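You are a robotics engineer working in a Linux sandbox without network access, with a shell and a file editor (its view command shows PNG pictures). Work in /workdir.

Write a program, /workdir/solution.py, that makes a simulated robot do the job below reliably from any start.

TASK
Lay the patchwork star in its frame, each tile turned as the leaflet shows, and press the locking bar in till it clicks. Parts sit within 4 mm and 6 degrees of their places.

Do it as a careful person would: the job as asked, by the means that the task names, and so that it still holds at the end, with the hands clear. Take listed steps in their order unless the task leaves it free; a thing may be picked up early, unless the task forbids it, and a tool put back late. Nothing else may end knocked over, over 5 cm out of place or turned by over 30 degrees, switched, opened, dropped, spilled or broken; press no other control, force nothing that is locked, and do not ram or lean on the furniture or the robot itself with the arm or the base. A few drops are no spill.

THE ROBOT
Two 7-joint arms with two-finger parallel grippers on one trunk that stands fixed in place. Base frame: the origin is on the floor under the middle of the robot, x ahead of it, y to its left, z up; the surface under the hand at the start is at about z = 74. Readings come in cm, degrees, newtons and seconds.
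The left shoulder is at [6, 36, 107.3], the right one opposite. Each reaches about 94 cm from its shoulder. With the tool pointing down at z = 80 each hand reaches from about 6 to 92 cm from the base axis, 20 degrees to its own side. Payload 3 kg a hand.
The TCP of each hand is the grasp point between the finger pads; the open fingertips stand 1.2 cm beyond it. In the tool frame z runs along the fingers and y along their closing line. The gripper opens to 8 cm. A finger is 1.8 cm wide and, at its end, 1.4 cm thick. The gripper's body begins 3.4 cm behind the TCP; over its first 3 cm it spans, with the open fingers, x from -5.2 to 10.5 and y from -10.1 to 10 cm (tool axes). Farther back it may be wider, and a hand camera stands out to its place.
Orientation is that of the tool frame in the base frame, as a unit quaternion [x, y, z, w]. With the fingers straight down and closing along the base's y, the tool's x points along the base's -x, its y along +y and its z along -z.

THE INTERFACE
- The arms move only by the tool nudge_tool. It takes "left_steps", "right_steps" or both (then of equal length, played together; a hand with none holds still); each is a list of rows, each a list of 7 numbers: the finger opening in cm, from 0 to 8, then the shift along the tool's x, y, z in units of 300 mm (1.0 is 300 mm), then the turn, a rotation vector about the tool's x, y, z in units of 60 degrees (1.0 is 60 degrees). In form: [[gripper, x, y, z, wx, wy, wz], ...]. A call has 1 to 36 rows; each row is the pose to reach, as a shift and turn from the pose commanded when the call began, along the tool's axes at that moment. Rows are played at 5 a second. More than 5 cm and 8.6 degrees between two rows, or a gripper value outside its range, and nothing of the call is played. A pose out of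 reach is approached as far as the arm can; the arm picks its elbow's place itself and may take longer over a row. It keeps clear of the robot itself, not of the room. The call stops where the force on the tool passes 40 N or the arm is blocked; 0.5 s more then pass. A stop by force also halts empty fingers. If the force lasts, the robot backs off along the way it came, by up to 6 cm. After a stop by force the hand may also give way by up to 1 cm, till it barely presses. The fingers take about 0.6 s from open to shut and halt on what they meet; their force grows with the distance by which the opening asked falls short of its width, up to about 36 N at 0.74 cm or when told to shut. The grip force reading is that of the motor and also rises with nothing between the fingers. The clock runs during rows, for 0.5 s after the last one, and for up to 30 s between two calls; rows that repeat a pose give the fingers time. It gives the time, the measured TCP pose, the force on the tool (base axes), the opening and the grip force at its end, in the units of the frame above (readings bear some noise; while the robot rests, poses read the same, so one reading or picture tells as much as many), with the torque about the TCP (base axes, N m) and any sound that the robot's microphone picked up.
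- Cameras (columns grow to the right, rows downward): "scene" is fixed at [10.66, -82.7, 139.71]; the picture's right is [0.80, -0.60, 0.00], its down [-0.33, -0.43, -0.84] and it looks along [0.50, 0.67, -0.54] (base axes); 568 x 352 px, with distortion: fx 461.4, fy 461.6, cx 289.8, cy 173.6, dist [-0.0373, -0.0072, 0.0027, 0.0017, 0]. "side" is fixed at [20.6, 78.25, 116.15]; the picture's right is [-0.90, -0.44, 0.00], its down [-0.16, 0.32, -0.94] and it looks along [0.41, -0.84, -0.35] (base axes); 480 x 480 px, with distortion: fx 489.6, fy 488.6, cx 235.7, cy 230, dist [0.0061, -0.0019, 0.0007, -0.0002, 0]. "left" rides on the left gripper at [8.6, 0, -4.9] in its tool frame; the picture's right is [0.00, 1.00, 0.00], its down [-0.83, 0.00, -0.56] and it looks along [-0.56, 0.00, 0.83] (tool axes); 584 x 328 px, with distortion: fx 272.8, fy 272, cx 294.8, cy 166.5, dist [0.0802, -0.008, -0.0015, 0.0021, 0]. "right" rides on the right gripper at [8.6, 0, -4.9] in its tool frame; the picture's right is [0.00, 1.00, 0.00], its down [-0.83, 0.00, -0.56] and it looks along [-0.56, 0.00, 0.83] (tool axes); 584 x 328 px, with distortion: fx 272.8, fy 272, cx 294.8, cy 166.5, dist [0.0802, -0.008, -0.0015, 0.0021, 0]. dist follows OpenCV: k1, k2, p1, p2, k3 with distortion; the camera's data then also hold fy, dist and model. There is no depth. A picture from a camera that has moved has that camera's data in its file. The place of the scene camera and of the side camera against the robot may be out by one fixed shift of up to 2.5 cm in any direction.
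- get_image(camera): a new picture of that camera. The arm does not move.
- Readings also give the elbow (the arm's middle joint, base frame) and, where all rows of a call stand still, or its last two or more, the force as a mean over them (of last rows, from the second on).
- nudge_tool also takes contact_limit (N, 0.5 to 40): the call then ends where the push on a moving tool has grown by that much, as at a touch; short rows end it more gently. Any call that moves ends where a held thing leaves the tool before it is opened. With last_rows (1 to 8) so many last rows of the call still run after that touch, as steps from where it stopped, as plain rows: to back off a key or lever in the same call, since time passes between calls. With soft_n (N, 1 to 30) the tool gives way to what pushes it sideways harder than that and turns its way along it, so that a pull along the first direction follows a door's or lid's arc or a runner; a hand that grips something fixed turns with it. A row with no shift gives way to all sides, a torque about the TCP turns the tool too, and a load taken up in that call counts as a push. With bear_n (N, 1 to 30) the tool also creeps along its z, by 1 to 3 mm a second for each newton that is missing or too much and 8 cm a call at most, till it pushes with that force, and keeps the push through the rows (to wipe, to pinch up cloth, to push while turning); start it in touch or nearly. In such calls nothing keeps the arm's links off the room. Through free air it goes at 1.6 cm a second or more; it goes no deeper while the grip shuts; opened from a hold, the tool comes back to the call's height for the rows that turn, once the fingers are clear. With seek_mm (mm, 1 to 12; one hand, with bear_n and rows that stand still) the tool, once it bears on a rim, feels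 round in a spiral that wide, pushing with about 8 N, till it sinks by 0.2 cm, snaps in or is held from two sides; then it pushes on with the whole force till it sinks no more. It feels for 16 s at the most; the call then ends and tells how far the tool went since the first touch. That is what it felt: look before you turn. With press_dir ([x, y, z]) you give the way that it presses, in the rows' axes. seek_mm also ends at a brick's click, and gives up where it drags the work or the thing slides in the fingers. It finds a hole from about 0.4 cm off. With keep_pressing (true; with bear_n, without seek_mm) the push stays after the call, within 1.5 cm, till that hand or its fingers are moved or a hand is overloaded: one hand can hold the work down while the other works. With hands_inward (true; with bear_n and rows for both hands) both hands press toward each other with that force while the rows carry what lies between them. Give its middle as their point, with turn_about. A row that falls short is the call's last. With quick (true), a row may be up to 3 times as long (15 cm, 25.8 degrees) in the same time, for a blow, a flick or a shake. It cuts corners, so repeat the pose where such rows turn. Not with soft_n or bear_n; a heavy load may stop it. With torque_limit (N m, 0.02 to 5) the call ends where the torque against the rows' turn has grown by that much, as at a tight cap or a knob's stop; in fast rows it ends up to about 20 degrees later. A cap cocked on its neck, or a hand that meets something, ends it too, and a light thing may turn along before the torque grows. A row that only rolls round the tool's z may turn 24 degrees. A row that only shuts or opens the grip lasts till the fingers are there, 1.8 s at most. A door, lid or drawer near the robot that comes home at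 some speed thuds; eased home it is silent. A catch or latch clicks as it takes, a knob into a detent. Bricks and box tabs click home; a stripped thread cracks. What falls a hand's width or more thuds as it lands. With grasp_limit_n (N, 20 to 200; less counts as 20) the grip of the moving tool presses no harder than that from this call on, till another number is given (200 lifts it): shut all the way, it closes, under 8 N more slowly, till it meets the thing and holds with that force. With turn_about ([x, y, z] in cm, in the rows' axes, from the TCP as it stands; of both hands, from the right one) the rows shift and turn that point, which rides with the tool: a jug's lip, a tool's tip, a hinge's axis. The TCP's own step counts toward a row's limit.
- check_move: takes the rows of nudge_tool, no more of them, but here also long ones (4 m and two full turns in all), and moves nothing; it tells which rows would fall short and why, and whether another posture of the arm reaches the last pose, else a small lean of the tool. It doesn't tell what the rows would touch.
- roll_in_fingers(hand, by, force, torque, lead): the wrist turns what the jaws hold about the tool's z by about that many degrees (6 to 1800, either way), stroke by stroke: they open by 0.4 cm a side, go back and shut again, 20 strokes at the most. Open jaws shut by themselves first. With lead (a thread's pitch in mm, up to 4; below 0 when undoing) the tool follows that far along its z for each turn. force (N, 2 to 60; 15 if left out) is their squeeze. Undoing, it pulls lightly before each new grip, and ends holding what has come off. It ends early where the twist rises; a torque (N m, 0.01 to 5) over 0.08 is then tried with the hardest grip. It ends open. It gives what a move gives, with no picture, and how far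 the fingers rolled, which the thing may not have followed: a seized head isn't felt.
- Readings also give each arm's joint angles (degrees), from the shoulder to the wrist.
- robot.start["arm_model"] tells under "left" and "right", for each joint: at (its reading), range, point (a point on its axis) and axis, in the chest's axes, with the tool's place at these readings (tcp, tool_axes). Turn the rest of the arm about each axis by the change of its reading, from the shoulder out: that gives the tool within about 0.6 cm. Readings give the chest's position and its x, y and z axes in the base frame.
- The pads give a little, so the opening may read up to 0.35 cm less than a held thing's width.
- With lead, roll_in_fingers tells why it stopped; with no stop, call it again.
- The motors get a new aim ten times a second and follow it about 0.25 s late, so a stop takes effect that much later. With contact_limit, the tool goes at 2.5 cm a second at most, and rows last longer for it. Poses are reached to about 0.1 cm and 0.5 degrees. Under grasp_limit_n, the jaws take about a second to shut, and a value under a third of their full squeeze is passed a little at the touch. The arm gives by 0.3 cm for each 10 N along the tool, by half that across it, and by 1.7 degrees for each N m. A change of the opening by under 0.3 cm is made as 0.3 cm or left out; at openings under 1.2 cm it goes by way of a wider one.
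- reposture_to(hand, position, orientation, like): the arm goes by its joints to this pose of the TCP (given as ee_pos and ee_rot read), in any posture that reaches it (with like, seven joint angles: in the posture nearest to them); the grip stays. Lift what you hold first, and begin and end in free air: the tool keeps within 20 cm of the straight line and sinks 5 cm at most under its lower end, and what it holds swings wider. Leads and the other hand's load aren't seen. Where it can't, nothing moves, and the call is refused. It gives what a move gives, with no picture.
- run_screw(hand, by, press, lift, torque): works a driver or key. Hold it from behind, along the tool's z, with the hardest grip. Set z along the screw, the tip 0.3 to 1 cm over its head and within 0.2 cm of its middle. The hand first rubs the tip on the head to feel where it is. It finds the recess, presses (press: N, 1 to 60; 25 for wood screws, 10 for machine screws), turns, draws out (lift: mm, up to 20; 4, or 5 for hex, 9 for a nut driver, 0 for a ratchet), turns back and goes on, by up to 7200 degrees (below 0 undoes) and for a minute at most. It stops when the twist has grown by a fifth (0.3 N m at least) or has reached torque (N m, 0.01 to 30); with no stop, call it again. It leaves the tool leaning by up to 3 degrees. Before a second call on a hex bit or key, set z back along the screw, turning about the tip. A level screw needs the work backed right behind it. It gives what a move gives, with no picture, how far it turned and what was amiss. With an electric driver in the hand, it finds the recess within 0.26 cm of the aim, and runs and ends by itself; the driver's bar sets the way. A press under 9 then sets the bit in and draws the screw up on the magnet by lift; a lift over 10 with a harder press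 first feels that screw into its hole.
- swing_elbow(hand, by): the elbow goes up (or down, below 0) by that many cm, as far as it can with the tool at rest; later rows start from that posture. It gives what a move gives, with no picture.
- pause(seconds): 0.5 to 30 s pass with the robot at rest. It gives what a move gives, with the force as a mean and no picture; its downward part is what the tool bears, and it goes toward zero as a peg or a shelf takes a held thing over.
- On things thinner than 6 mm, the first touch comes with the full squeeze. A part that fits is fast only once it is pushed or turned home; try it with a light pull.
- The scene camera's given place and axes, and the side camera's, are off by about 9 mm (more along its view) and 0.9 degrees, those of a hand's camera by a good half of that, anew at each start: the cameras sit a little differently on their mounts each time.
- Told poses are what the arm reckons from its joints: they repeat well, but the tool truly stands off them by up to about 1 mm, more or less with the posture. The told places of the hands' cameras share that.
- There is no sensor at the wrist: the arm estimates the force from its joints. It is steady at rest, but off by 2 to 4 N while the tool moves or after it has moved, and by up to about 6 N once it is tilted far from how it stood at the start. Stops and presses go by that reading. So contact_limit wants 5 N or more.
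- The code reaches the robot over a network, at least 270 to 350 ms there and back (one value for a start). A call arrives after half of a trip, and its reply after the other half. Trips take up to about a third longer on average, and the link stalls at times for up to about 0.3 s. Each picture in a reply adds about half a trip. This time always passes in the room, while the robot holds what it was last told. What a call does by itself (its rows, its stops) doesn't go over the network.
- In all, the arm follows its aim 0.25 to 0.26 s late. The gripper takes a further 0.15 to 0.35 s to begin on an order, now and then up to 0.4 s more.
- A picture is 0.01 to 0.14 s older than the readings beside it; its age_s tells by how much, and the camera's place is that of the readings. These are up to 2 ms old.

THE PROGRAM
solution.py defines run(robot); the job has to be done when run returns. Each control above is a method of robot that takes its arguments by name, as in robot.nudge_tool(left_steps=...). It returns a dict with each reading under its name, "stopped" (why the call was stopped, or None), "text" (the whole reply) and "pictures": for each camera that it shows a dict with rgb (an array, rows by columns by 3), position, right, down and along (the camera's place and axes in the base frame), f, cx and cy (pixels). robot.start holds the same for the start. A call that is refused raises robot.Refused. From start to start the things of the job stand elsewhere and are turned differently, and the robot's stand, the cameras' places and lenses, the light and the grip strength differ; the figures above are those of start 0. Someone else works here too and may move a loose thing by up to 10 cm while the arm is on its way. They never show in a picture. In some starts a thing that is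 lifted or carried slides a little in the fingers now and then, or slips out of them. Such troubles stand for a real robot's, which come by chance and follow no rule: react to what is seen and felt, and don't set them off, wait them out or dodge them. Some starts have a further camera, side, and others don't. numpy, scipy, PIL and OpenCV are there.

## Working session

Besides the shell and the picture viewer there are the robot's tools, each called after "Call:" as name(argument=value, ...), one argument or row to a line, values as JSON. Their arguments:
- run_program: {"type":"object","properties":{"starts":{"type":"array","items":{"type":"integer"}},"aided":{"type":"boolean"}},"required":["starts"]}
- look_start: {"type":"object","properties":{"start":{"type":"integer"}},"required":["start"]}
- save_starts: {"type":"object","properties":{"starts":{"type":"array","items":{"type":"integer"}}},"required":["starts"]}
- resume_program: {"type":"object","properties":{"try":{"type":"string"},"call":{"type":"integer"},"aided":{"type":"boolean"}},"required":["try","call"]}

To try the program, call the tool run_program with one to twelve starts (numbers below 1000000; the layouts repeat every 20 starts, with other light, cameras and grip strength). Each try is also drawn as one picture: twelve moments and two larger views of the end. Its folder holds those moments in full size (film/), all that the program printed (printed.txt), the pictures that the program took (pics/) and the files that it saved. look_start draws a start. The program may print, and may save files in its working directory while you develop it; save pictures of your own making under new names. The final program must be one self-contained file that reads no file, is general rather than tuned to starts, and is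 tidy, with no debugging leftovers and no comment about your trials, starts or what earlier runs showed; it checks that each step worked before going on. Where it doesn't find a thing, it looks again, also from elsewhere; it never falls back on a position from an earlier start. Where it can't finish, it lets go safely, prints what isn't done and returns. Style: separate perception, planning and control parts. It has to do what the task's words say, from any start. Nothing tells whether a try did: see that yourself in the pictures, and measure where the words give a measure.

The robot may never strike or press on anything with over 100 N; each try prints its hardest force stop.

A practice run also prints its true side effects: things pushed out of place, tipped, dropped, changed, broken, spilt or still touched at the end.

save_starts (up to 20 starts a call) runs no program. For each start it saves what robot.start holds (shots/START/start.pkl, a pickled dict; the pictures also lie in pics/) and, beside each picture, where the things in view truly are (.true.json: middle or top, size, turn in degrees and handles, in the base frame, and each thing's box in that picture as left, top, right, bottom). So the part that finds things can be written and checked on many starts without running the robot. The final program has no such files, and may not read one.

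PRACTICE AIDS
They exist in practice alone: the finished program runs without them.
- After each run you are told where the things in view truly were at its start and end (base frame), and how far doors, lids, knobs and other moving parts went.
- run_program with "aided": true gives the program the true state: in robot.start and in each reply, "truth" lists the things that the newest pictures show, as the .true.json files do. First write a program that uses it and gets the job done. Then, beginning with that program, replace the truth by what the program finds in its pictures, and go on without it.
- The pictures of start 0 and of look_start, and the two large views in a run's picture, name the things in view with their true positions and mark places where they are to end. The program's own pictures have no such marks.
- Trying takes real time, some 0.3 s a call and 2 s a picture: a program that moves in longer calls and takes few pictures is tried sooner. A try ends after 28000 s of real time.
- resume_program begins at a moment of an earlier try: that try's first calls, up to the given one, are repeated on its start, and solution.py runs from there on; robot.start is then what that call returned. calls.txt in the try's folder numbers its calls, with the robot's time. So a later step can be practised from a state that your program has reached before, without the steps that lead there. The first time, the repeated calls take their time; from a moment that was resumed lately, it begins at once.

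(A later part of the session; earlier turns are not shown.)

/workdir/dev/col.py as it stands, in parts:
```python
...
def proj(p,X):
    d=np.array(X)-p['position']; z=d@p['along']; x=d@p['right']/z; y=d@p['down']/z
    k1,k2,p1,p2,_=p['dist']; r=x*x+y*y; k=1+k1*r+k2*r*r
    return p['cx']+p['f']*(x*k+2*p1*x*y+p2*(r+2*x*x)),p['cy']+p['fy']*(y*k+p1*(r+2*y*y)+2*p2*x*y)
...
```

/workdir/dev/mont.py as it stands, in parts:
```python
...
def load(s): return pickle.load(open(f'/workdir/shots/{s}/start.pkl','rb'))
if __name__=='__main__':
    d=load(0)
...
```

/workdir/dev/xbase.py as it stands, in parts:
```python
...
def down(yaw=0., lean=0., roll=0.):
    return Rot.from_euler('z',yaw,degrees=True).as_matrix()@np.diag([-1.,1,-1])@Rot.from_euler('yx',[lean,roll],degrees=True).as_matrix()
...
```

View /workdir/view/sheet.png

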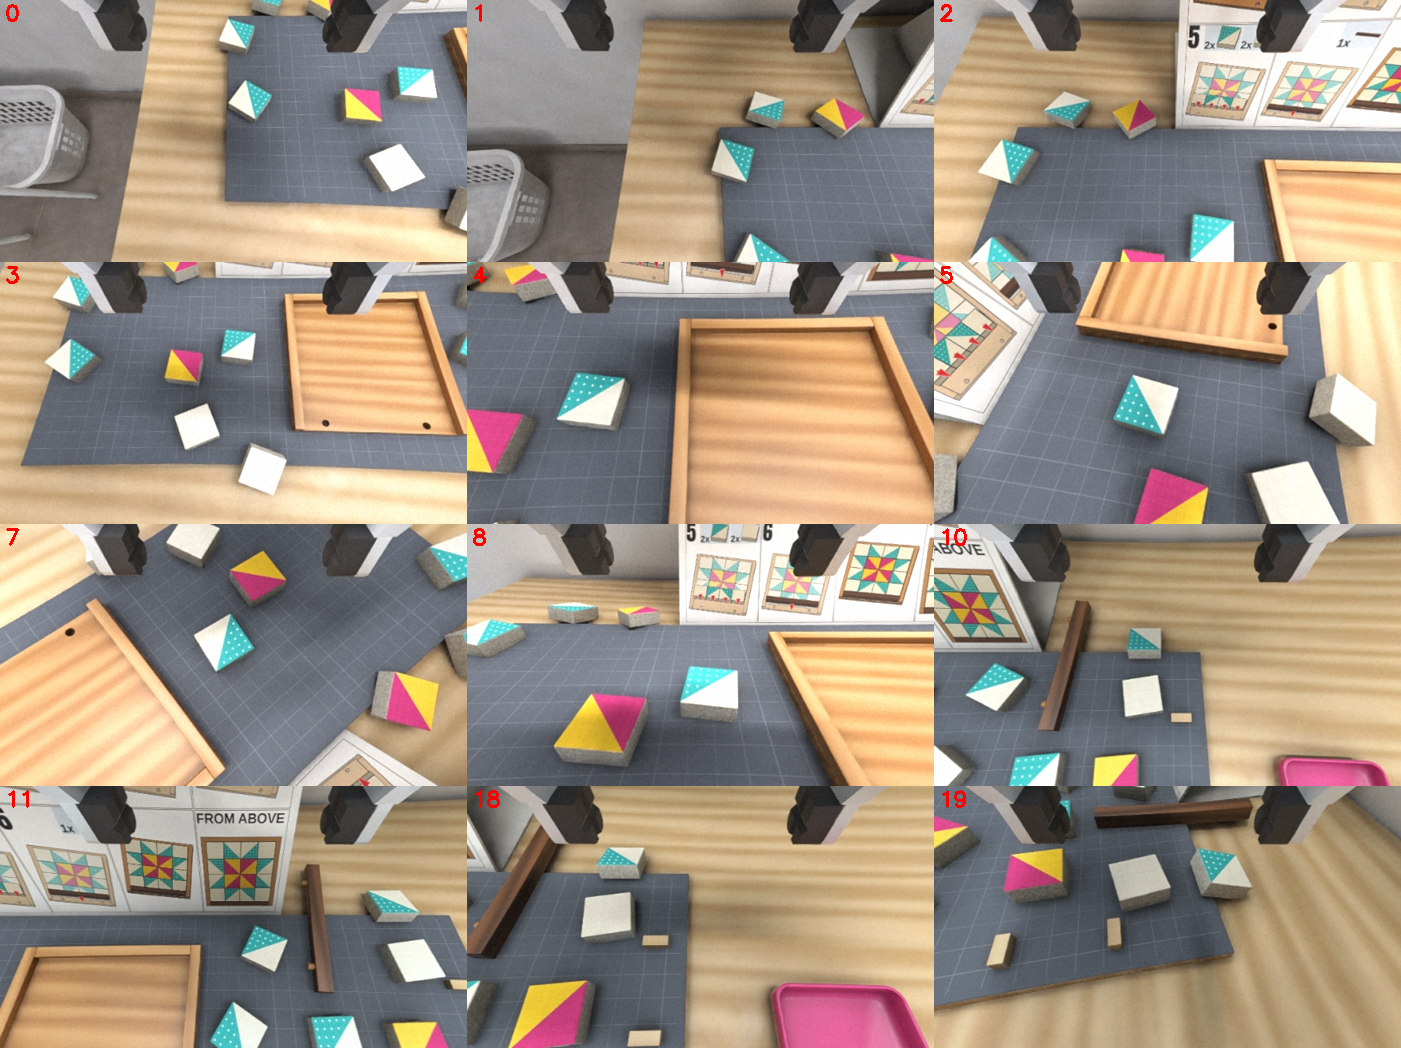

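```bash
cd /workdir; mkdir -p dev/src; cat > dev/src/10_geometry.py <<'E'
"""Lay the patchwork star in its frame and press the locking bar in.

Lengths are in cm and angles in degrees unless noted. A pose is a 4x4 matrix
that takes a thing's own axes to the robot's base frame.
"""
import itertools
import math
from dataclasses import dataclass, field

import cv2
import numpy as np
from scipy.spatial.transform import Rotation

# =============================================================================
# Geometry
# =============================================================================
X, Y, Z = np.eye(3)


def unit(v):
    return v / np.maximum(np.linalg.norm(v, axis=-1, keepdims=True), 1e-12)


def rotation(axis, degrees):
    return cv2.Rodrigues(np.asarray(axis, float) * math.radians(degrees))[0]


def pose(position=(0, 0, 0), axes=np.eye(3)):
    matrix = np.eye(4)
    matrix[:3, :3], matrix[:3, 3] = axes, position
    return matrix


def shift(x=0.0, y=0.0, z=0.0):
    return pose((x, y, z))


def turn(axis, degrees):
    return pose(axes=rotation(axis, degrees))


def inverse(p):
    return pose(-p[:3, :3].T @ p[:3, 3], p[:3, :3].T)


def apply(p, points):
    return np.asarray(points, float) @ p[:3, :3].T + p[:3, 3]


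def turn_between(a, b):
    """Rotation vector (degrees, in the axes of a) that takes pose a to pose b."""
    return Rotation.from_matrix(a[:3, :3].T @ b[:3, :3]).as_rotvec(degrees=True)


def separation(a, b):
    """Distance and angle between two poses."""
    return np.linalg.norm(a[:3, 3] - b[:3, 3]), np.linalg.norm(turn_between(a, b))


def blend(a, b, share):
    position = a[:3, 3] + share * (b[:3, 3] - a[:3, 3])
    return pose(position, a[:3, :3] @ rotation(turn_between(a, b), share))


def wrap(degrees, period=360.0):
    return (degrees + period / 2) % period - period / 2


def yaw_of(p):
    return math.degrees(math.atan2(p[1, 0] - p[0, 1], p[0, 0] + p[1, 1]))


def tilt_of(p):
    return math.degrees(math.acos(np.clip(p[2, 2], -1, 1)))


def level_pose(position, yaw):
    return pose(position, rotation(Z, yaw))


def tool_down(position, yaw=0.0, lean=0.0):
    """Tool pose with the fingers down. At yaw 0 the camera is on the robot's
    side; a positive lean raises the camera, so that it looks more steeply."""
    return pose(position, rotation(Z, yaw) @ rotation(Y, 180 + lean))


CUBE_CORNERS = np.array(list(itertools.product((-1.0, 1.0), repeat=3)))


@dataclass
class Box:
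    pose: np.ndarray
    half: np.ndarray

    @staticmethod
    def spanning(xs, ys, zs):
        low, high = np.sort([xs, ys, zs], axis=1).T
        return Box(pose((low + high) / 2), (high - low) / 2)

    def moved(self, by):
        return Box(by @ self.pose, self.half)

    def corners(self, margin=0.0):
        return apply(self.pose, CUBE_CORNERS * (self.half + margin))

    def blocks(self, eye, points, margin=0.0):
        """Which lines of sight from the eye to the points pass through the box."""
        into = inverse(self.pose)
        start = apply(into, eye)
        way = apply(into, points) - start
        way = np.where(np.abs(way) < 1e-9, 1e-9, way)
        a, b = (-self.half - margin - start) / way, (self.half + margin - start) / way
        enter, leave = np.minimum(a, b).max(-1), np.maximum(a, b).min(-1)
        return (enter < leave) & (enter < 1) & (leave > 0)


E
cat > dev/src/20_things.py <<'E'
# =============================================================================
# The things of the job and the hand, each in its own axes
# =============================================================================
TABLE_Z = 74.0
MAT_THICKNESS = 1.0

# A tile's origin is its middle; its teal or magenta corner lies towards +x +y.
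TILE_SIZE, TILE_HEIGHT = 4.4, 1.8
TILE_HALF = np.array([TILE_SIZE, TILE_SIZE, TILE_HEIGHT]) / 2
TILE_COLOURS = {"plain": ("cream", "cream"), "star": ("teal", "cream"),
                "pinwheel": ("magenta", "yellow")}

CAMERA_MOUNT = pose((8.6, 0.0, -4.9), np.array([[0.0, -0.8267, -0.5626],
                                                [1.0, 0.0, 0.0],
                                                [0.0, -0.5626, 0.8267]]))
FINGERTIP = 1.2


def finger_boxes(gap):
    boxes = []
    for side in (-1, 1):
        inner = side * gap / 2
        boxes.append(Box.spanning((-0.9, 0.9), (inner, inner + side * 1.4), (-0.9, FINGERTIP)))
        boxes.append(Box.spanning((-1.1, 1.1), (inner, inner + side * 2.7), (-3.4, -0.9)))
    return boxes


E
cat > dev/src/30_views.py <<'E'
# =============================================================================
# Perception: pictures, colours and edge fitting
# =============================================================================
def ramp(value, low, high):
    return np.clip((value - low) / (high - low), 0.0, 1.0)


def colour_shares(rgb, light):
    """Soft membership of white-balanced colours in the colours of the job."""
    r, g, b = (np.maximum(rgb[..., i], 1.0) for i in range(3))
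    green, blue, bright = g / r, b / r, g / light
    return {
        "teal": ramp(green, 1.15, 1.45) * ramp(b / g, 0.6, 0.75),
        "magenta": ramp(green, 0.58, 0.45) * ramp(b / g, 0.95, 1.2) * ramp(r / light, 0.9, 1.3),
        "yellow": ramp(b / g, 0.50, 0.38) * ramp(green, 0.62, 0.70) * ramp(bright, 1.0, 1.4),
        "cream": (ramp(blue, 0.62, 0.70) * ramp(green, 1.15, 1.05) * ramp(green, 0.78, 0.85)
                  * ramp(bright, 1.45, 2.0)),
        "beech": ramp(blue, 0.72, 0.60) * ramp(green, 0.55, 0.62) * ramp(b / g, 0.38, 0.48),
        "walnut": ramp(green, 0.84, 0.76) * ramp(r / light, 1.55, 1.25) * ramp(b / g, 1.25, 1.1),
    }


class Camera:
    """What is known of one hand camera: its colour cast and its seat on the mount."""

    def __init__(self):
        self.correction = np.eye(4)
        self.greys = []

    def balance(self, rgb):
        """White-balance by the grey mat; also gives the mat's brightness in this light."""
        pixels = rgb[:int(0.75 * len(rgb)):4, ::4].reshape(-1, 3)
        r, g, b = np.maximum(pixels, 1.0).T
        grey = (b / r > 0.9) & (b / r < 1.45) & (abs(g * g / (r * b) - 1) < 0.1) & (g > 35) & (g < 150)
        if grey.mean() > 0.2:
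            colour = np.median(pixels[grey], axis=0)
            self.greys.append(colour / colour[1])
        cast = np.median(self.greys, axis=0) if self.greys else np.array([0.97, 1.0, 1.03])
        wood = (b / r < 0.7) & (g / r > 0.62) & (g / r < 0.9)
        samples = np.concatenate([g[grey], g[wood] / 1.65])
        light = np.median(samples) if len(samples) > 200 else 80.0
        return (rgb / cast).astype(np.float32), float(light)


class View:
    """An undistorted picture of a hand camera, with the place it was taken from."""

    def __init__(self, picture, camera, gap):
        self.camera = camera
        axes = np.column_stack([picture[k] for k in ("right", "down", "along")])
        self.told = pose(picture["position"], Rotation.from_matrix(axes).as_matrix())
        self.focal = np.array([picture["f"], picture.get("fy", picture["f"])], float)
        self.centre = np.array([picture["cx"], picture["cy"]], float)
        raw = np.asarray(picture["rgb"], np.float32)
        self.size = raw.shape[1::-1]
        lens = np.eye(3)
        lens[[0, 1], [0, 1]], lens[:2, 2] = self.focal, self.centre
        distortion = np.asarray(picture.get("dist", np.zeros(5)), float)
        us, vs = cv2.initUndistortRectifyMap(lens, distortion, None, lens, self.size, cv2.CV_32FC1)
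        balanced, self.light = camera.balance(raw)
        straight = cv2.remap(balanced, us, vs, cv2.INTER_CUBIC, borderMode=cv2.BORDER_REPLICATE)
        self.rgb = cv2.GaussianBlur(straight, (0, 0), 0.7)
        inside = (us > 1) & (us < self.size[0] - 2) & (vs > 1) & (vs < self.size[1] - 2)
        self.free = inside.astype(np.uint8)
        for box in finger_boxes(gap):
            self.hide(box.moved(self.tool), 0.25)

    @property
    def pose(self):
        return self.told @ self.camera.correction

    @property
    def eye(self):
        return self.pose[:3, 3]

    @property
    def tool(self):
        return self.told @ inverse(CAMERA_MOUNT)

    def project(self, points):
        local = apply(inverse(self.pose), points)
        return self.centre + self.focal * local[..., :2] / np.maximum(local[..., 2:], 0.05)

    def rays(self, pixels):
        """Directions of pixels in the camera's axes."""
        flat = (pixels - self.centre) / self.focal
        return unit(np.concatenate([flat, np.ones_like(flat[..., :1])], axis=-1))

    def outline(self, box, margin):
        return cv2.convexHull(np.clip(self.project(box.corners(margin)), -9e3, 9e3).astype(np.int32))

    def hide(self, box, margin):
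        cv2.fillConvexPoly(self.free, self.outline(box, margin), 0)

    def sample(self, pixels, image=None, method=cv2.INTER_LINEAR):
        image = self.rgb if image is None else image
        grid = np.clip(pixels, -9e3, 9e3).astype(np.float32).reshape(-1, pixels.shape[-2], 2)
        return cv2.remap(image, grid, None, method).reshape(pixels.shape[:-1] + image.shape[2:])

    def shows(self, points, blockers=()):
        """Which of the points lie in the picture, behind neither fingers nor blockers."""
        seen = self.sample(self.project(points), self.free, cv2.INTER_NEAREST) > 0
        for box in blockers:
            seen &= ~box.blocks(self.eye, points)
        return seen

    def colours_at(self, points):
        return colour_shares(self.sample(self.project(points)), self.light)

    def pixels_per_cm(self, point):
        return self.focal[0] / np.linalg.norm(point - self.eye)


@dataclass
class Sighting:
    """Points on a thing's edges, each seen to lie in a plane through the camera."""
    view: View
    points: np.ndarray
    normals: np.ndarray
    edge_ids: np.ndarray
    tried: int

    def errors(self, thing_pose):
        """Each point's miss in pixels, and how it changes with the poses of thing and camera."""
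        camera = self.view.pose
        placed = apply(thing_pose, self.points)
        local = apply(inverse(camera), placed)
        normals = self.normals * (self.view.focal[0] / np.linalg.norm(local, axis=1))[:, None]
        in_base = normals @ camera[:3, :3].T
        by_thing = np.hstack([in_base, np.cross(placed - thing_pose[:3, 3], in_base)])
        by_camera = -np.hstack([normals, np.cross(local, normals)])
        return (normals * local).sum(1), by_thing, by_camera


@dataclass
class Edge:
    """A straight edge of a thing. `inward` points into the face that `likeness` rates."""
    start: np.ndarray
    end: np.ndarray
    inward: np.ndarray
    likeness: object


def like_colour(colour):
    scale = 0.12 * np.linalg.norm(colour) + 6.0
    return lambda rgb: scale / (scale + np.linalg.norm(rgb - colour, axis=-1))


PROFILE_STEP = 0.5
EDGE_PIECES, PIECE_SAMPLES = 4, 7


def trace_edge(view, thing_pose, edge, reach, blockers=()):
    """Look for an edge within `reach` pixels of where the pose puts it.

    Gives how many pieces of it were in sight, and for each piece that was
    found the point on the thing and the plane in which the camera sees it.
    """
    shares = np.linspace(0.1, 0.9, EDGE_PIECES * PIECE_SAMPLES)
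    own = edge.start + shares[:, None] * (edge.end - edge.start)
    points = apply(thing_pose, own)
    pixels = view.project(points)
    seen = view.shows(points, blockers)
    whole = seen.reshape(EDGE_PIECES, -1).all(1)
    if not whole.any():
        return 0, []
    first, last = np.flatnonzero(seen)[[0, -1]]
    along = unit(pixels[last] - pixels[first])
    outward = np.array([along[1], -along[0]])
    inner = view.project(apply(thing_pose, own[first] + 0.2 * edge.inward))
    if (inner - pixels[first]) @ outward > 0:
        outward = -outward

    span = int((reach + 4.5) / PROFILE_STEP)
    offsets = np.arange(-span, span + 1) * PROFILE_STEP
    grid = pixels[:, None] + offsets[:, None] * outward
    like = edge.likeness(view.sample(grid))
    fall = np.zeros_like(like)
    fall[:, 4:-4] = like[:, :-8] - like[:, 8:]
    fall *= view.sample(grid, view.free, cv2.INTER_NEAREST) * seen[:, None]
    ends = np.arange(9, len(offsets) - 9)
    place = np.clip((np.arange(len(own)) - first) / (last - first), 0, 1)
    lines = ends[:, None, None] * (1 - place) + ends[None, :, None] * place
    scores = fall[np.arange(len(own)), np.rint(lines).astype(int)].sum(-1) / seen.sum()
    best = np.unravel_index(np.argmax(scores), scores.shape)
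    if scores[best] < 0.08:
        return whole.sum(), []

    coarse = pixels + ((lines[best] - span) * PROFILE_STEP)[:, None] * outward
    near = np.arange(-8, 9) * PROFILE_STEP
    profiles = view.sample(coarse[:, None] + near[:, None] * outward)
    profiles = np.median(profiles.reshape(EDGE_PIECES, PIECE_SAMPLES, len(near), 3), axis=1)
    steep = np.linalg.norm(profiles[:, 3:] - profiles[:, :-3], axis=-1)
    direction = view.pose[:3, :3].T @ thing_pose[:3, :3] @ (edge.end - edge.start)
    found = []
    for piece in np.flatnonzero(whole):
        peak = 1 + np.argmax(steep[piece, 1:-1])
        before, top, after = steep[piece, peak - 1:peak + 2]
        if top < 5.0 or top < max(before, after):
            continue
        fraction = 0.5 * (before - after) / min(before - 2 * top + after, -1e-6)
        middle = piece * PIECE_SAMPLES + PIECE_SAMPLES // 2
        pixel = coarse[middle] + (near[0] + (peak + 1.5 + fraction) * PROFILE_STEP) * outward
        found.append((own[middle], unit(np.cross(view.rays(pixel), direction))))
    return whole.sum(), found


def sight(view, thing_pose, edges, reach_cm, blockers=()):
    reach = np.clip(reach_cm * view.pixels_per_cm(thing_pose[:3, 3]), 2.0, 18.0)
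    points, normals, ids, tried = [], [], [], 0
    for number, edge in enumerate(edges):
        pieces, found = trace_edge(view, thing_pose, edge, reach, blockers)
        tried += pieces
        for point, normal in found:
            points.append(point)
            normals.append(normal)
            ids.append(number)
    return Sighting(view, np.reshape(points, (-1, 3)), np.reshape(normals, (-1, 3)),
                    np.array(ids, int), tried)


def stepped(p, step):
    """A pose shifted by step[:3] and turned about its origin by step[3:] (radians)."""
    return pose(p[:3, 3] + step[:3], cv2.Rodrigues(step[3:])[0] @ p[:3, :3])


def offset_from(prior, p):
    return np.concatenate([p[:3, 3] - prior[:3, 3],
                           Rotation.from_matrix(p[:3, :3] @ prior[:3, :3].T).as_rotvec()])


def stiffness(spread):
    """Weights of a prior with these spreads (cm along, degrees about the base axes)."""
    return np.diag(1.0 / np.concatenate([spread[:3], np.radians(spread[3:])]) ** 2)


PIXEL_NOISE = 0.35
FREE = np.array([3.0, 3.0, 1.0, 25.0, 25.0, 40.0])
FLAT = np.array([3.0, 3.0, 0.02, 0.05, 0.05, 40.0])


def robust_weights(errors, width):
    return 1.0 / (1.0 + (errors / width) ** 2) / PIXEL_NOISE ** 2


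def solve_pose(start, sightings, prior, weights):
    """The pose that best explains the sightings, held loosely to a prior pose."""
    p = start
    for width in (6.0, 3.0, 1.5, 1.0, 0.8, 0.8):
        normal, slope = weights.copy(), weights @ offset_from(prior, p)
        for sighting in sightings:
            errors, jacobian, _ = sighting.errors(p)
            weighted = jacobian.T * robust_weights(errors, width)
            normal += weighted @ jacobian
            slope += weighted @ errors
        p = stepped(p, -np.linalg.solve(normal, slope))
    return p


@dataclass
class Fit:
    pose: np.ndarray
    sightings: list

    def misses(self):
        return np.abs(np.concatenate([s.errors(self.pose)[0] for s in self.sightings] + [[]]))

    def hits(self):
        return int((self.misses() < 1.2).sum())

    def support(self):
        """The share of the edges in sight that were found where the pose puts them."""
        return self.hits() / max(sum(s.tried for s in self.sightings), 1)


def fit_edges(views, start, edges_of, spread, reaches, blockers=()):
    """Fit a thing's pose to its edges, narrowing the search from round to round."""
    weights = stiffness(spread) if np.ndim(spread) == 1 else spread
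    p, sightings = start, []
    for reach in reaches:
        sightings = [sight(view, p, edges_of(view, p), reach, blockers) for view in views]
        p = solve_pose(p, sightings, start, weights)
    return Fit(p, sightings)


class Plan:
    """A level plane of the room as a picture: rows run along x, columns along y."""

    def __init__(self, xs, ys, z, cell):
        self.cell = cell
        gx, gy = np.meshgrid(np.arange(*xs, cell), np.arange(*ys, cell), indexing="ij")
        self.points = np.stack([gx, gy, np.full_like(gx, z)], axis=-1)

    def shares(self, view, blockers=(), steepest=62.0):
        """Colour shares on the plane, and where the view shows it from well above."""
        seen = view.shows(self.points, blockers)
        seen &= unit(view.eye - self.points)[..., 2] > math.cos(math.radians(steepest))
        shares = view.colours_at(self.points)
        return {k: (v * seen).astype(np.float32) for k, v in shares.items()}, seen.astype(np.float32)

    def stencil_axes(self, radius, yaw):
        """The coordinates of a square stencil's cells in axes turned by yaw."""
        steps = np.arange(-int(radius / self.cell), int(radius / self.cell) + 1) * self.cell
        gx, gy = np.meshgrid(steps, steps, indexing="ij")
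        c, s = math.cos(math.radians(yaw)), math.sin(math.radians(yaw))
        return c * gx + s * gy, c * gy - s * gx


def mean_under(image, stencil):
    kernel = stencil.astype(np.float32) / stencil.sum()
    return cv2.filter2D(image, -1, kernel, borderType=cv2.BORDER_CONSTANT)


E
cat > dev/src/32_tiles.py <<'E'
# =============================================================================
# Perception: tiles
# =============================================================================
@dataclass(eq=False)
class Tile:
    kind: str
    pose: np.ndarray

    def box(self):
        return Box(self.pose, TILE_HALF)


def face_points(sign):
    """Points inside the tile's first (sign 1) or second (sign -1) triangle."""
    steps = np.linspace(-1.75, 1.75, 9)
    return np.array([(a, b, TILE_HALF[2]) for a in steps for b in steps if sign * (a + b) > 0.6])


FACE_POINTS = (face_points(1), face_points(-1))


def tile_edges(kind):
    """The edges of a tile's top, each rated by the colour that the view shows beside it."""
    def edges_of(view, p):
        corners = np.array([(1, -1, 1), (1, 1, 1), (-1, 1, 1), (-1, -1, 1)]) * TILE_HALF
        likeness = []
        for points, colour in zip(FACE_POINTS, TILE_COLOURS[kind]):
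            placed = apply(p, points)
            seen = view.shows(placed)
            if seen.sum() < 4:
                return []
            rgb = view.sample(view.project(placed[seen]))
            share = colour_shares(rgb, view.light)[colour]
            likeness.append(like_colour(np.median(rgb[share >= 0.8 * share.max()], axis=0)))
        edges = [Edge(corners[i], corners[(i + 1) % 4], inward, likeness[i // 2])
                 for i, inward in enumerate((-X, -Y, X, Y))]
        if kind != "plain":
            edges.append(Edge(corners[0], corners[2], -unit(X + Y), likeness[1]))
        return edges
    return edges_of


def print_match(view, kind, p, blockers=()):
    """How well a tile's top shows the colours of its kind; None if it is out of sight."""
    matches = []
    for points, colour in zip(FACE_POINTS, TILE_COLOURS[kind]):
        placed = apply(p, points)
        seen = view.shows(placed, blockers)
        if seen.sum() < 6:
            return None
        matches.append(view.colours_at(placed[seen])[colour].mean())
    return min(matches)


def spot_tiles(view, xs, ys, top_z, blockers=()):
    """Rough places of tiles in one view, by matching their prints on a level plane."""
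    plan = Plan(xs, ys, top_z, 0.3)
    shares, seen = plan.shares(view, blockers)
    if seen.sum() < 100:
        return []
    best = np.zeros(seen.shape, np.float32)
    choice = np.zeros(seen.shape, int)
    options = []
    for yaw in range(0, 90, 10):
        a, b = plan.stencil_axes(4.3, yaw)
        size = np.maximum(abs(a), abs(b))
        top, ring = size < 2.05, (size > 2.35) & (size < 3.0)
        whole = mean_under(seen, size < 2.4) > 0.9
        around = {k: mean_under(shares[k], ring) for k in ("cream", "teal", "magenta", "yellow")}
        halves = [top & (d > 0.2) for d in (a + b, b - a, -a - b, a - b)]
        inside = {k: [mean_under(shares[k], half) for half in halves] for k in around}
        for kind, (first, second) in TILE_COLOURS.items():
            for quarter in range(1 if kind == "plain" else 4):
                one, two = inside[first][quarter], inside[second][(quarter + 2) % 4]
                score = (one + two) / 4 + np.minimum(one, two) / 2 - (around[first] + around[second]) / 2
                better = whole & (score > best)
                best[better], choice[better] = score[better], len(options)
                options.append((kind, yaw + 90 * quarter))
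    spots = []
    while best.max() > 0.4:
        cell = np.unravel_index(np.argmax(best), best.shape)
        kind, yaw = options[choice[cell]]
        spots.append(Tile(kind, level_pose(plan.points[cell] - TILE_HALF[2] * Z, yaw)))
        best[np.linalg.norm(plan.points - plan.points[cell], axis=-1) < 3.4] = 0
    return spots


def fit_tile(views, tile, spread=FREE, reaches=(0.8, 0.4, 0.15), blockers=()):
    return fit_edges(views, tile.pose, tile_edges(tile.kind), spread, reaches, blockers)


E
cat > dev/lib.py <<'E'
import glob,os,pickle,json,sys,time
_src=''.join(open(f).read() for f in sorted(glob.glob('/workdir/dev/src/*.py')))
open('/tmp/_all.py','w').write(_src)
exec(compile(_src,'/tmp/_all.py','exec'))
np.set_printoptions(precision=2,suppress=True,linewidth=200)
def truth(s):
    T={}
    for f in glob.glob(f'/workdir/shots/{s%20}/pics/*.true.json'):
        for t in json.load(open(f))['things']: T[tuple(t['centre'])]=t
    return list(T.values())
def xviews(run):
    cams={'left':Camera(),'right':Camera()}
    return cams,[(c,View(p,cams[c],8.0)) for c,p,_ in pickle.load(open(run+'/pics.pkl','rb')) if c in cams]
def canvas(v,sc=2):
    im=np.clip(v.rgb[:,:,::-1],0,255).astype(np.uint8).copy(); im[v.free==0]//=2
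    return cv2.resize(im,None,fx=sc,fy=sc,interpolation=cv2.INTER_CUBIC)
def line(im,v,a,b,col,sc=2):
    u=(v.project(np.array([a,b]))+0.5)*sc-0.5
    if abs(u).max()<5000: cv2.line(im,tuple((u[0]*16).astype(int).tolist()),tuple((u[1]*16).astype(int).tolist()),col,1,cv2.LINE_AA,4)
def drawbox(im,v,b,col=(0,255,0),sc=2,top=False):
    c=b.corners()
    for i in range(8):
        for k in(1,2,4):
            if not i&k and (not top or i&1): line(im,v,c[i],c[i|k],col,sc)
def sheet(ims,name='sheet',cols=2,flip=True):
    ims=[i[::-1,::-1] if flip else i for i in ims]
    while len(ims)%cols: ims.append(ims[0]*0)
    cv2.imwrite(f'/workdir/view/{name}.png',np.vstack([np.hstack(ims[i:i+cols]) for i in range(0,len(ims),cols)]))
E
cat > dev/t1.py <<'E'
from lib import *
for s in (0,5,10,16,17,19):
    cams,V=xviews(f'/workdir/runs/004_start{s}'); T=truth(s); t0=time.time(); ims=[]; n=0; bad=[]; E=[]; got=set()
    for i,(c,v) in enumerate(V):
        im=canvas(v,1)
        for t in spot_tiles(v,(35,100),(-65,60),76.8):
            f=fit_tile([v],t); m=print_match(v,t.kind,f.pose)
            k=min(range(16),key=lambda k:np.linalg.norm(T[k]['centre']-f.pose[:3,3])); d=f.pose[:3,3]-T[k]['centre']
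            ok=np.linalg.norm(d)<2.5 and T[k]['name'][:3]==t.kind[:3]
            drawbox(im,v,Box(f.pose,TILE_HALF),(0,255,0) if ok else (0,0,255),1,True)
            good=f.support()>0.7 and (m or 0)>0.5
            if ok and good:
                E.append([*d,wrap(yaw_of(f.pose)-T[k]['yaw'],90 if t.kind=='plain' else 360),tilt_of(f.pose)-T[k]['tilt'],np.median(f.misses())]); got.add(k)
            elif ok or good: bad.append((i,t.kind[:2],ok,round(f.support(),2),m and round(float(m),2),f.pose[:3,3].round().tolist()))
        ims.append(im)
    print(s,'t %.1f'%(time.time()-t0),len(E),len(got),'rms',np.sqrt((np.array(E)**2).mean(0)),'max',abs(np.array(E)).max(0)); print('  ',bad)
    if s==17: sheet([ims[i] for i in (0,2,5,8,11,19)])
E
cd dev; python3 t1.py
```

```text
0 t 40.0 71 16 rms [0.61 0.38 0.28 0.64 1.48 0.07] max [1.31 0.94 0.66 2.65 6.36 0.13]
   [(9, 'pl', False, np.float64(0.82), 0.93, [75.0, -27.0, 76.0]), (9, 'pl', True, np.float64(0.18), 0.48, [76.0, -32.0, 77.0]), (10, 'pl', np.False_, np.float64(0.92), 0.78, [90.0, -32.0, 79.0]), (10, 'pl', np.False_, np.float64(0.81), 0.68, [85.0, -33.0, 74.0]), (11, 'pl', np.False_, np.float64(0.82), 0.64, [85.0, -34.0, 76.0]), (11, 'pl', np.False_, np.float64(0.75), 0.62, [88.0, -12.0, 75.0]), (11, 'pl', np.False_, np.float64(0.94), 0.74, [93.0, -28.0, 76.0]), (18, 'pl', np.False_, np.float64(0.82), 0.97, [82.0, -23.0, 76.0])]
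5 t 39.3 75 16 rms [0.51 0.47 0.62 0.56 1.35 0.09] max [0.99 0.87 0.97 2.63 4.32 0.21]
   [(1, 'pl', np.False_, np.float64(0.85), 1.0, [93.0, 8.0, 76.0]), (2, 'pl', np.False_, np.float64(0.75), 0.89, [99.0, 28.0, 73.0]), (2, 'pl', np.False_, np.float64(0.75), 0.96, [90.0, 17.0, 76.0]), (2, 'pl', np.False_, np.float64(0.79), 0.57, [79.0, -10.0, 76.0]), (5, 'pl', np.False_, np.float64(0.89), 0.7, [85.0, 3.0, 76.0]), (11, 'pl', np.False_, np.float64(0.81), 0.62, [79.0, -13.0, 74.0]), (12, 'pl', np.False_, np.float64(0.75), 0.77, [72.0, -5.0, 79.0])]
10 t 39.0 81 16 rms [0.26 0.23 0.29 1.49 2.16 0.09] max [ 0.82  1.03  0.81 11.3  11.25  0.22]
   [(1, 'pl', np.False_, np.float64(0.73), 0.95, [78.0, 14.0, 76.0]), (5, 'pl', np.False_, np.float64(0.8), 0.63, [82.0, 5.0, 76.0]), (7, 'pl', True, np.float64(0.31), 0.54, [53.0, 15.0, 76.0]), (9, 'pl', False, np.float64(1.0), 0.75, [79.0, -35.0, 76.0]), (10, 'st', np.False_, np.float64(0.76), 0.8, [90.0, -16.0, 74.0]), (10, 'st', np.False_, np.float64(0.8), 0.53, [88.0, -14.0, 76.0]), (14, 'pl', np.False_, np.float64(0.75), 1.0, [79.0, -8.0, 76.0]), (14, 'pl', True, np.float64(0.62), 1.0, [46.0, -13.0, 76.0]), (15, 'pl', np.False_, np.float64(0.81), 0.7, [81.0, -17.0, 77.0]), (16, 'pl', True, np.float64(0.6), 0.55, [45.0, -5.0, 76.0]), (18, 'pl', np.False_, np.float64(1.0), 0.81, [77.0, -25.0, 76.0])]
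16 t 37.6 74 16 rms [0.53 0.59 0.4  1.13 3.36 0.09] max [ 1.05  1.23  1.27  7.3  23.2   0.19]
   [(0, 'st', True, np.float64(0.19), 0.49, [76.0, 37.0, 76.0]), (4, 'st', True, np.float64(0.38), 0.8, [73.0, 21.0, 76.0]), (10, 'pl', np.False_, np.float64(0.8), 0.78, [91.0, -17.0, 76.0]), (11, 'pl', np.False_, np.float64(0.91), 0.99, [87.0, -6.0, 76.0]), (11, 'pl', np.False_, np.float64(0.81), 0.75, [89.0, -17.0, 76.0]), (13, 'pl', True, np.float64(0.5), 0.91, [56.0, 7.0, 76.0]), (16, 'pl', True, np.float64(0.5), 0.73, [79.0, -26.0, 76.0])]
17 t 37.6 71 16 rms [0.32 0.26 0.29 1.06 2.82 0.09] max [ 0.84  0.69  0.98  6.3  15.66  0.22]
   [(1, 'pl', np.False_, np.float64(0.83), 0.9, [77.0, 15.0, 76.0]), (2, 'st', np.False_, np.float64(0.87), 0.69, [95.0, 6.0, 74.0]), (4, 'pl', np.False_, np.float64(0.73), 0.95, [71.0, 9.0, 81.0]), (10, 'pl', np.False_, np.float64(0.81), 0.67, [87.0, -17.0, 76.0]), (10, 'st', np.False_, np.float64(0.86), 0.77, [87.0, -10.0, 76.0]), (11, 'pl', np.False_, np.float64(0.75), 0.99, [95.0, -14.0, 78.0]), (11, 'st', True, np.float64(0.38), 0.36, [63.0, -29.0, 76.0])]
19 t 37.9 80 16 rms [0.33 0.29 0.73 0.53 1.66 0.08] max [0.96 0.92 1.37 1.95 7.62 0.21]
   [(1, 'pl', np.False_, np.float64(0.75), 0.94, [86.0, 14.0, 77.0]), (2, 'st', np.False_, np.float64(1.0), 0.87, [101.0, 15.0, 70.0]), (2, 'st', True, np.float64(0.38), 1.0, [62.0, 27.0, 76.0]), (4, 'pi', np.False_, np.float64(0.71), 0.7, [72.0, 20.0, 74.0]), (10, 'pl', np.False_, np.float64(0.93), 0.75, [87.0, -11.0, 76.0]), (11, 'pl', np.False_, np.float64(0.75), 1.0, [98.0, -6.0, 76.0]), (11, 'pi', True, np.float64(0.38), 0.36, [64.0, -32.0, 76.0]), (11, 'pl', np.False_, np.float64(0.81), 0.89, [87.0, 6.0, 77.0]), (13, 'pl', np.False_, np.float64(0.73), 0.98, [78.0, -0.0, 76.0]), (14, 'pl', np.False_,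 np.float64(0.73), 0.62, [83.0, -5.0, 74.0]), (15, 'pl', np.False_, np.float64(0.83), 0.57, [83.0, -20.0, 75.0]), (16, 'pl', True, np.float64(0.58), 0.93, [51.0, -16.0, 77.0])]
```

View /workdir/view/sheet.png

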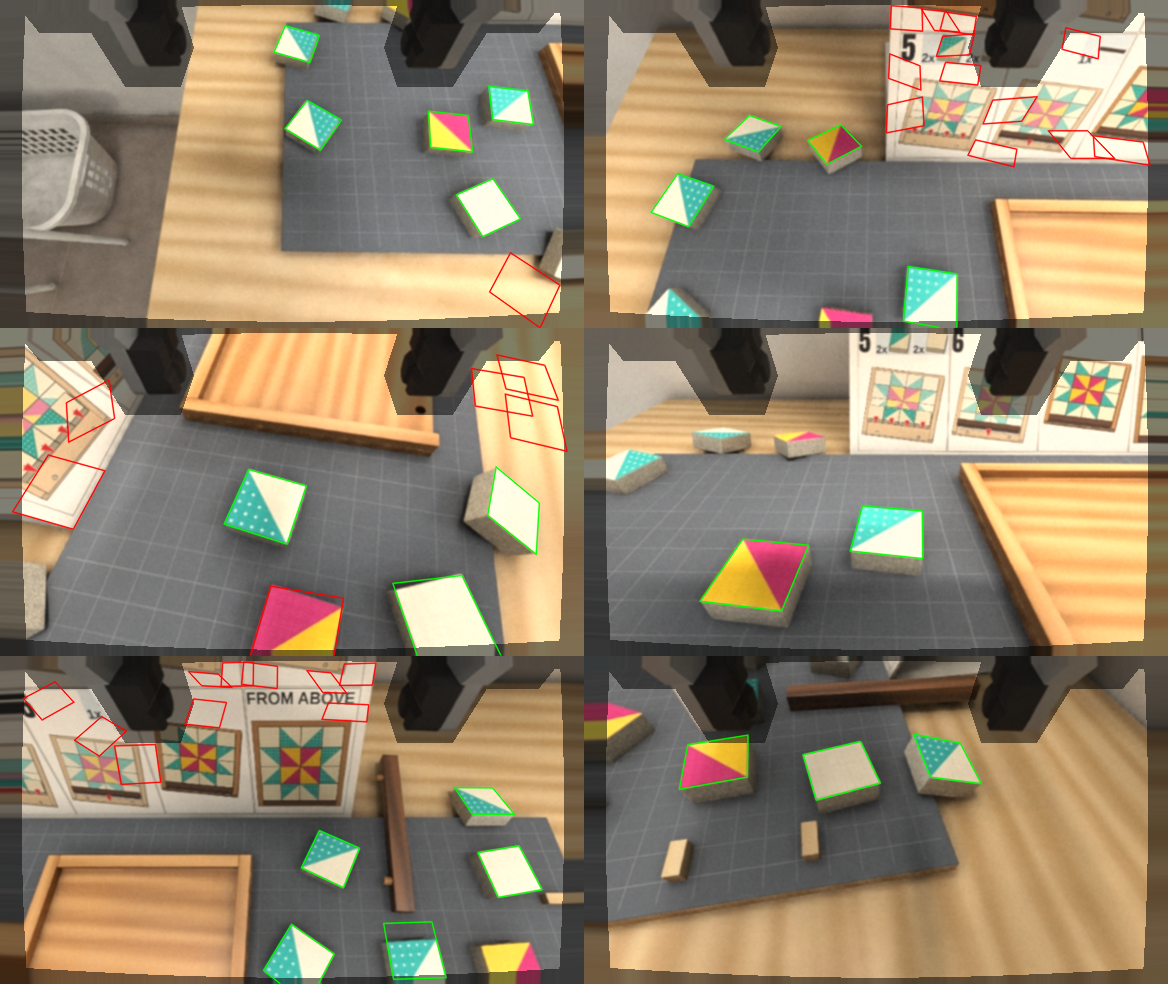

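```bash
cd /workdir/dev; cat > t2.py <<'E'
from lib import *
def bundle(cams,V,tiles,flat,zs,vn=None):
    nt=len(tiles); names=list(cams)
    pri=[t.pose.copy() for t in tiles]; dz=0
    for reach in (1.0,0.5,0.15):
        S=[]
        for k,t in enumerate(tiles):
            for vi,(c,v) in enumerate(V):
                top=apply(t.pose,np.array([(1,-1,1),(1,1,1),(-1,1,1),(-1,-1,1)])*TILE_HALF)
                if not v.shows(top).all() or unit(v.eye-t.pose[:3,3])@t.pose[:3,2]<0.4: continue
                f=fit_tile([v],t,FREE,(reach,0.3,0.15))
                if f.support()>0.8: S.append((k,names.index(c),vi,f.sightings[0]))
        n=6*nt+13
        for it in range(6):
            H=np.zeros((n,n)); g=np.zeros(n); R=[]
            for k,t in enumerate(tiles):
                W=stiffness(FLAT if flat[k] else FREE); J=np.zeros((6,n)); J[:,6*k:6*k+6]=np.eye(6); J[2,-1]=-1
                e=offset_from(pri[k],t.pose); e[2]-=dz; H+=J.T@W@J; g+=J.T@W@e
            H[-1,-1]+=1/zs**2; g[-1]+=dz/zs**2
            for j,c in enumerate(names):
                W=stiffness(np.array([.5,.5,.5,.6,.6,.6])); a=6*nt+6*j; H[a:a+6,a:a+6]+=W; g[a:a+6]+=W@offset_from(np.eye(4),cams[c].correction)
            for k,j,vi,s in S:
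                e,Jt,Jc=s.errors(tiles[k].pose); J=np.hstack([Jt,Jc]); idx=np.r_[6*k:6*k+6,6*nt+6*j:6*nt+6*j+6]
                w=J.T*robust_weights(e,[10,5,3,2,1.5,1][it]); H[np.ix_(idx,idx)]+=w@J; g[idx]+=w@e; R+=list(e)
            d=-np.linalg.solve(H,g); dz+=d[-1]
            for k,t in enumerate(tiles): t.pose=stepped(t.pose,d[6*k:6*k+6])
            for j,c in enumerate(names): cams[c].correction=cams[c].correction@stepped(np.eye(4),d[6*nt+6*j:6*nt+6*j+6])
    return dz,np.array(R),S
if __name__=='__main__':
  out={}
  for s in (0,5,10,16,17,19):
    for zs in (1.0,0.01):
        cams,V=xviews(f'/workdir/runs/004_start{s}'); T=truth(s)
        tiles=[Tile({'pl':'plain','st':'star','pi':'pinwheel'}[t['name'][:2]],level_pose(t['centre'],t['yaw'])) for t in T]
        dz,R,S=bundle(cams,V,tiles,[t['tilt']==0 for t in T],zs)
        E=np.array([[*(a.pose[:3,3]-t['centre']),wrap(yaw_of(a.pose)-t['yaw']),tilt_of(a.pose)-t['tilt']] for a,t in zip(tiles,T)])
        print(s,'dz %.2f'%dz,'rms px %.2f'%np.sqrt((R**2).mean()),len(S),'mean',E.mean(0),'sd',E.std(0),[np.r_[(o:=offset_from(np.eye(4),c.correction))[:3],np.degrees(o[3:])] for c in cams.values()])
    out[s]=({k:c.correction for k,c in cams.items()},[(t.kind,t.pose) for t in tiles])
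  pickle.dump(out,open('cal004.pkl','wb'))
E
time python3 t2.py
```

```text
0 dz 0.02 rms px 0.28 59 mean [ 0.03  0.05  0.01  0.02 -0.04] sd [0.11 0.05 0.07 0.36 0.26] [array([-0.09, -0.39, -0.71,  0.65,  0.21, -0.42]), array([-0.35,  0.29,  0.21,  0.12,  0.24, -0.07])]
0 dz 0.01 rms px 0.29 59 mean [ 0.03  0.05  0.    0.01 -0.03] sd [0.11 0.05 0.07 0.39 0.26] [array([-0.09, -0.39, -0.71,  0.66,  0.22, -0.42]), array([-0.34,  0.28,  0.22,  0.11,  0.23, -0.06])]
5 dz -0.01 rms px 0.23 55 mean [ 0.04  0.02 -0.02  0.12  0.03] sd [0.05 0.02 0.02 0.43 0.07] [array([ 0.4 , -0.47,  0.68, -0.28,  0.12, -0.28]), array([ 0.07,  0.46,  0.73, -0.19,  0.44,  0.14])]
5 dz -0.01 rms px 0.23 55 mean [ 0.04  0.02 -0.01  0.12  0.04] sd [0.05 0.02 0.02 0.43 0.08] [array([ 0.4 , -0.46,  0.68, -0.27,  0.12, -0.28]), array([ 0.07,  0.47,  0.72, -0.19,  0.43,  0.14])]
10 dz 0.02 rms px 0.28 61 mean [ 0.07 -0.05  0.03 -0.09  0.17] sd [0.07 0.06 0.03 0.59 0.31] [array([ 0.26,  0.01, -0.32, -0.69, -0.39,  0.37]), array([ 0.1 , -0.01,  0.24, -0.02, -0.42, -0.37])]
10 dz 0.01 rms px 0.29 61 mean [ 0.07 -0.05  0.02 -0.1   0.17] sd [0.07 0.06 0.03 0.6  0.33] [array([ 0.26,  0.  , -0.32, -0.7 , -0.39,  0.37]), array([ 0.1 , -0.01,  0.25, -0.03, -0.42, -0.37])]
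16 dz -0.04 rms px 0.35 59 mean [-0.02  0.09 -0.04  0.22  0.07] sd [0.06 0.04 0.02 0.44 0.2 ] [array([-0.53,  0.13,  0.51,  0.42, -0.44,  0.38]), array([-0.21,  0.22,  0.28, -0.53, -0.19,  0.04])]
16 dz -0.01 rms px 0.35 59 mean [-0.02  0.09 -0.02  0.22  0.08] sd [0.06 0.04 0.02 0.44 0.2 ] [array([-0.54,  0.14,  0.49,  0.42, -0.44,  0.38]), array([-0.2 ,  0.23,  0.26, -0.53, -0.2 ,  0.03])]
17 dz -0.03 rms px 0.23 54 mean [ 0.02  0.06 -0.03 -0.1   0.02] sd [0.02 0.06 0.02 0.49 0.3 ] [array([ 0.12, -0.11,  0.02, -0.14,  0.35, -0.48]), array([-0.09,  0.41,  0.4 ,  0.36,  0.04, -0.14])]
17 dz -0.01 rms px 0.24 54 mean [ 0.02  0.06 -0.01 -0.09  0.02] sd [0.02 0.06 0.02 0.49 0.31] [array([ 0.12, -0.1 ,  0.01, -0.12,  0.34, -0.48]), array([-0.09,  0.43,  0.38,  0.38,  0.04, -0.14])]
19 dz -0.01 rms px 0.29 61 mean [-0.04 -0.04 -0.01 -0.1   0.01] sd [0.03 0.08 0.03 0.28 0.02] [array([ 0.18, -0.45,  1.11, -0.68, -0.18, -0.15]), array([ 0.26, -0.2 , -0.35, -0.13, -0.14,  0.3 ])]
19 dz -0.01 rms px 0.29 61 mean [-0.04 -0.04 -0.   -0.1   0.02] sd [0.03 0.08 0.03 0.28 0.03] [array([ 0.18, -0.45,  1.11, -0.68, -0.18, -0.14]), array([ 0.26, -0.19, -0.35, -0.12, -0.14,  0.3 ])]
real	1m49.866s
user	1m50.751s
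sys	0m0.910s
```

```bash
cd /workdir/dev
cat > t3.py <<'E'
from lib import *
cal=pickle.load(open('cal004.pkl','rb'))
cams,V=xviews('/workdir/runs/003_start0'); cams['right'].correction=cal[0][0]['right']
P=pickle.load(open('/workdir/runs/003_start0/pics.pkl','rb'))
def ray(i,x,y):
    x-=700*((i-1)%2); y-=393*((i-1)//2); u=583-((x+.5)*584/700-.5); v=327-((y+.5)*328/393-.5); p=P[i][1]
    K=np.array([[p['f'],0,p['cx']],[0,p['fy'],p['cy']],[0,0,1]]); q=cv2.undistortPoints(np.array([[[u,v]]]),K,p['dist'])[0,0]
    w=V[i][1]; return w.eye,w.pose[:3,:3]@unit(np.r_[q,1])
def tri(*obs):
    A=np.zeros((3,3)); b=np.zeros(3)
    for o in obs: e,d=ray(*o); M=np.eye(3)-np.outer(d,d); A+=M; b+=M@e
    return np.linalg.solve(A,b)
def at(o,z): e,d=ray(*o); return e+d*(z-e[2])/d[2]
print('holeL',tri((5,241,1093),(6,931,949),(8,902,1258)),'holeR',tri((5,534,1096),(6,1258,947),(8,826,1447)))
print('NL outer',tri((5,114,1115),(6,786,954)),'inner',tri((5,150,1117),(6,826,955)),'NR',tri((5,677,1122),(8,740,1527)))
print('FL',tri((5,230,809),(4,940,563),(3,113,662)),'FR',tri((4,1202,563),(3,419,660),(1,323,331)))
print('leaflet BL',tri((4,899,527),(3,82,596),(2,720,333)),'BR',at((1,585,250),75))
print('from-above frame corners',tri((1,426,232),(3,492,585),(2,1220,317)),tri((1,436,80),(2,1230,168)))
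print('bar',tri((10,832,1716),(11,583,2212)),tri((10,834,1749),(11,555,2178)),tri((10,1229,1664),(11,63,2186)),'peg',tri((10,912,1753),(11,470,2175)),tri((10,1166,1698),(11,170,2181)))
print('rest',at((12,945,2110),75.8),at((12,1000,2123),75.8),at((9,188,1889),75.8),at((9,242,1905),75.8),at((9,226,1756),75.8),'mat corner',at((9,280,1675),75),at((12,1038,2300),75))
# leaflet from scene cam, start 0
E
python3 t3.py
```

```text
holeL [57.48 -2.88 75.75] holeR [ 57.46 -14.93  75.75]
NL outer [56.54  1.22 76.66] inner [56.41 -0.12 76.78] NR [ 56.59 -18.19  77.18]
FL [77.41  1.15 76.66] FR [ 77.35 -19.05  76.68]
leaflet BL [83.07  6.35 74.65] BR [ 82.74 -35.43  75.  ]
from-above frame corners [ 83.69 -25.58  75.27] [ 86.81 -24.53  84.88]
bar [ 65.   -54.22  75.99] [ 65.45 -55.73  75.64] [ 82.51 -51.68  76.79] peg [ 68.41 -55.59  75.19] [ 79.81 -52.84  75.88]
rest [ 65.65 -47.67  75.8 ] [ 64.9  -50.18  75.8 ] [ 65.7  -47.49  75.8 ] [ 64.92 -50.23  75.8 ] [ 73.7  -47.62  75.8 ] mat corner [ 82.23 -49.94  75.  ] [ 57.85 -51.96  75.  ]
```

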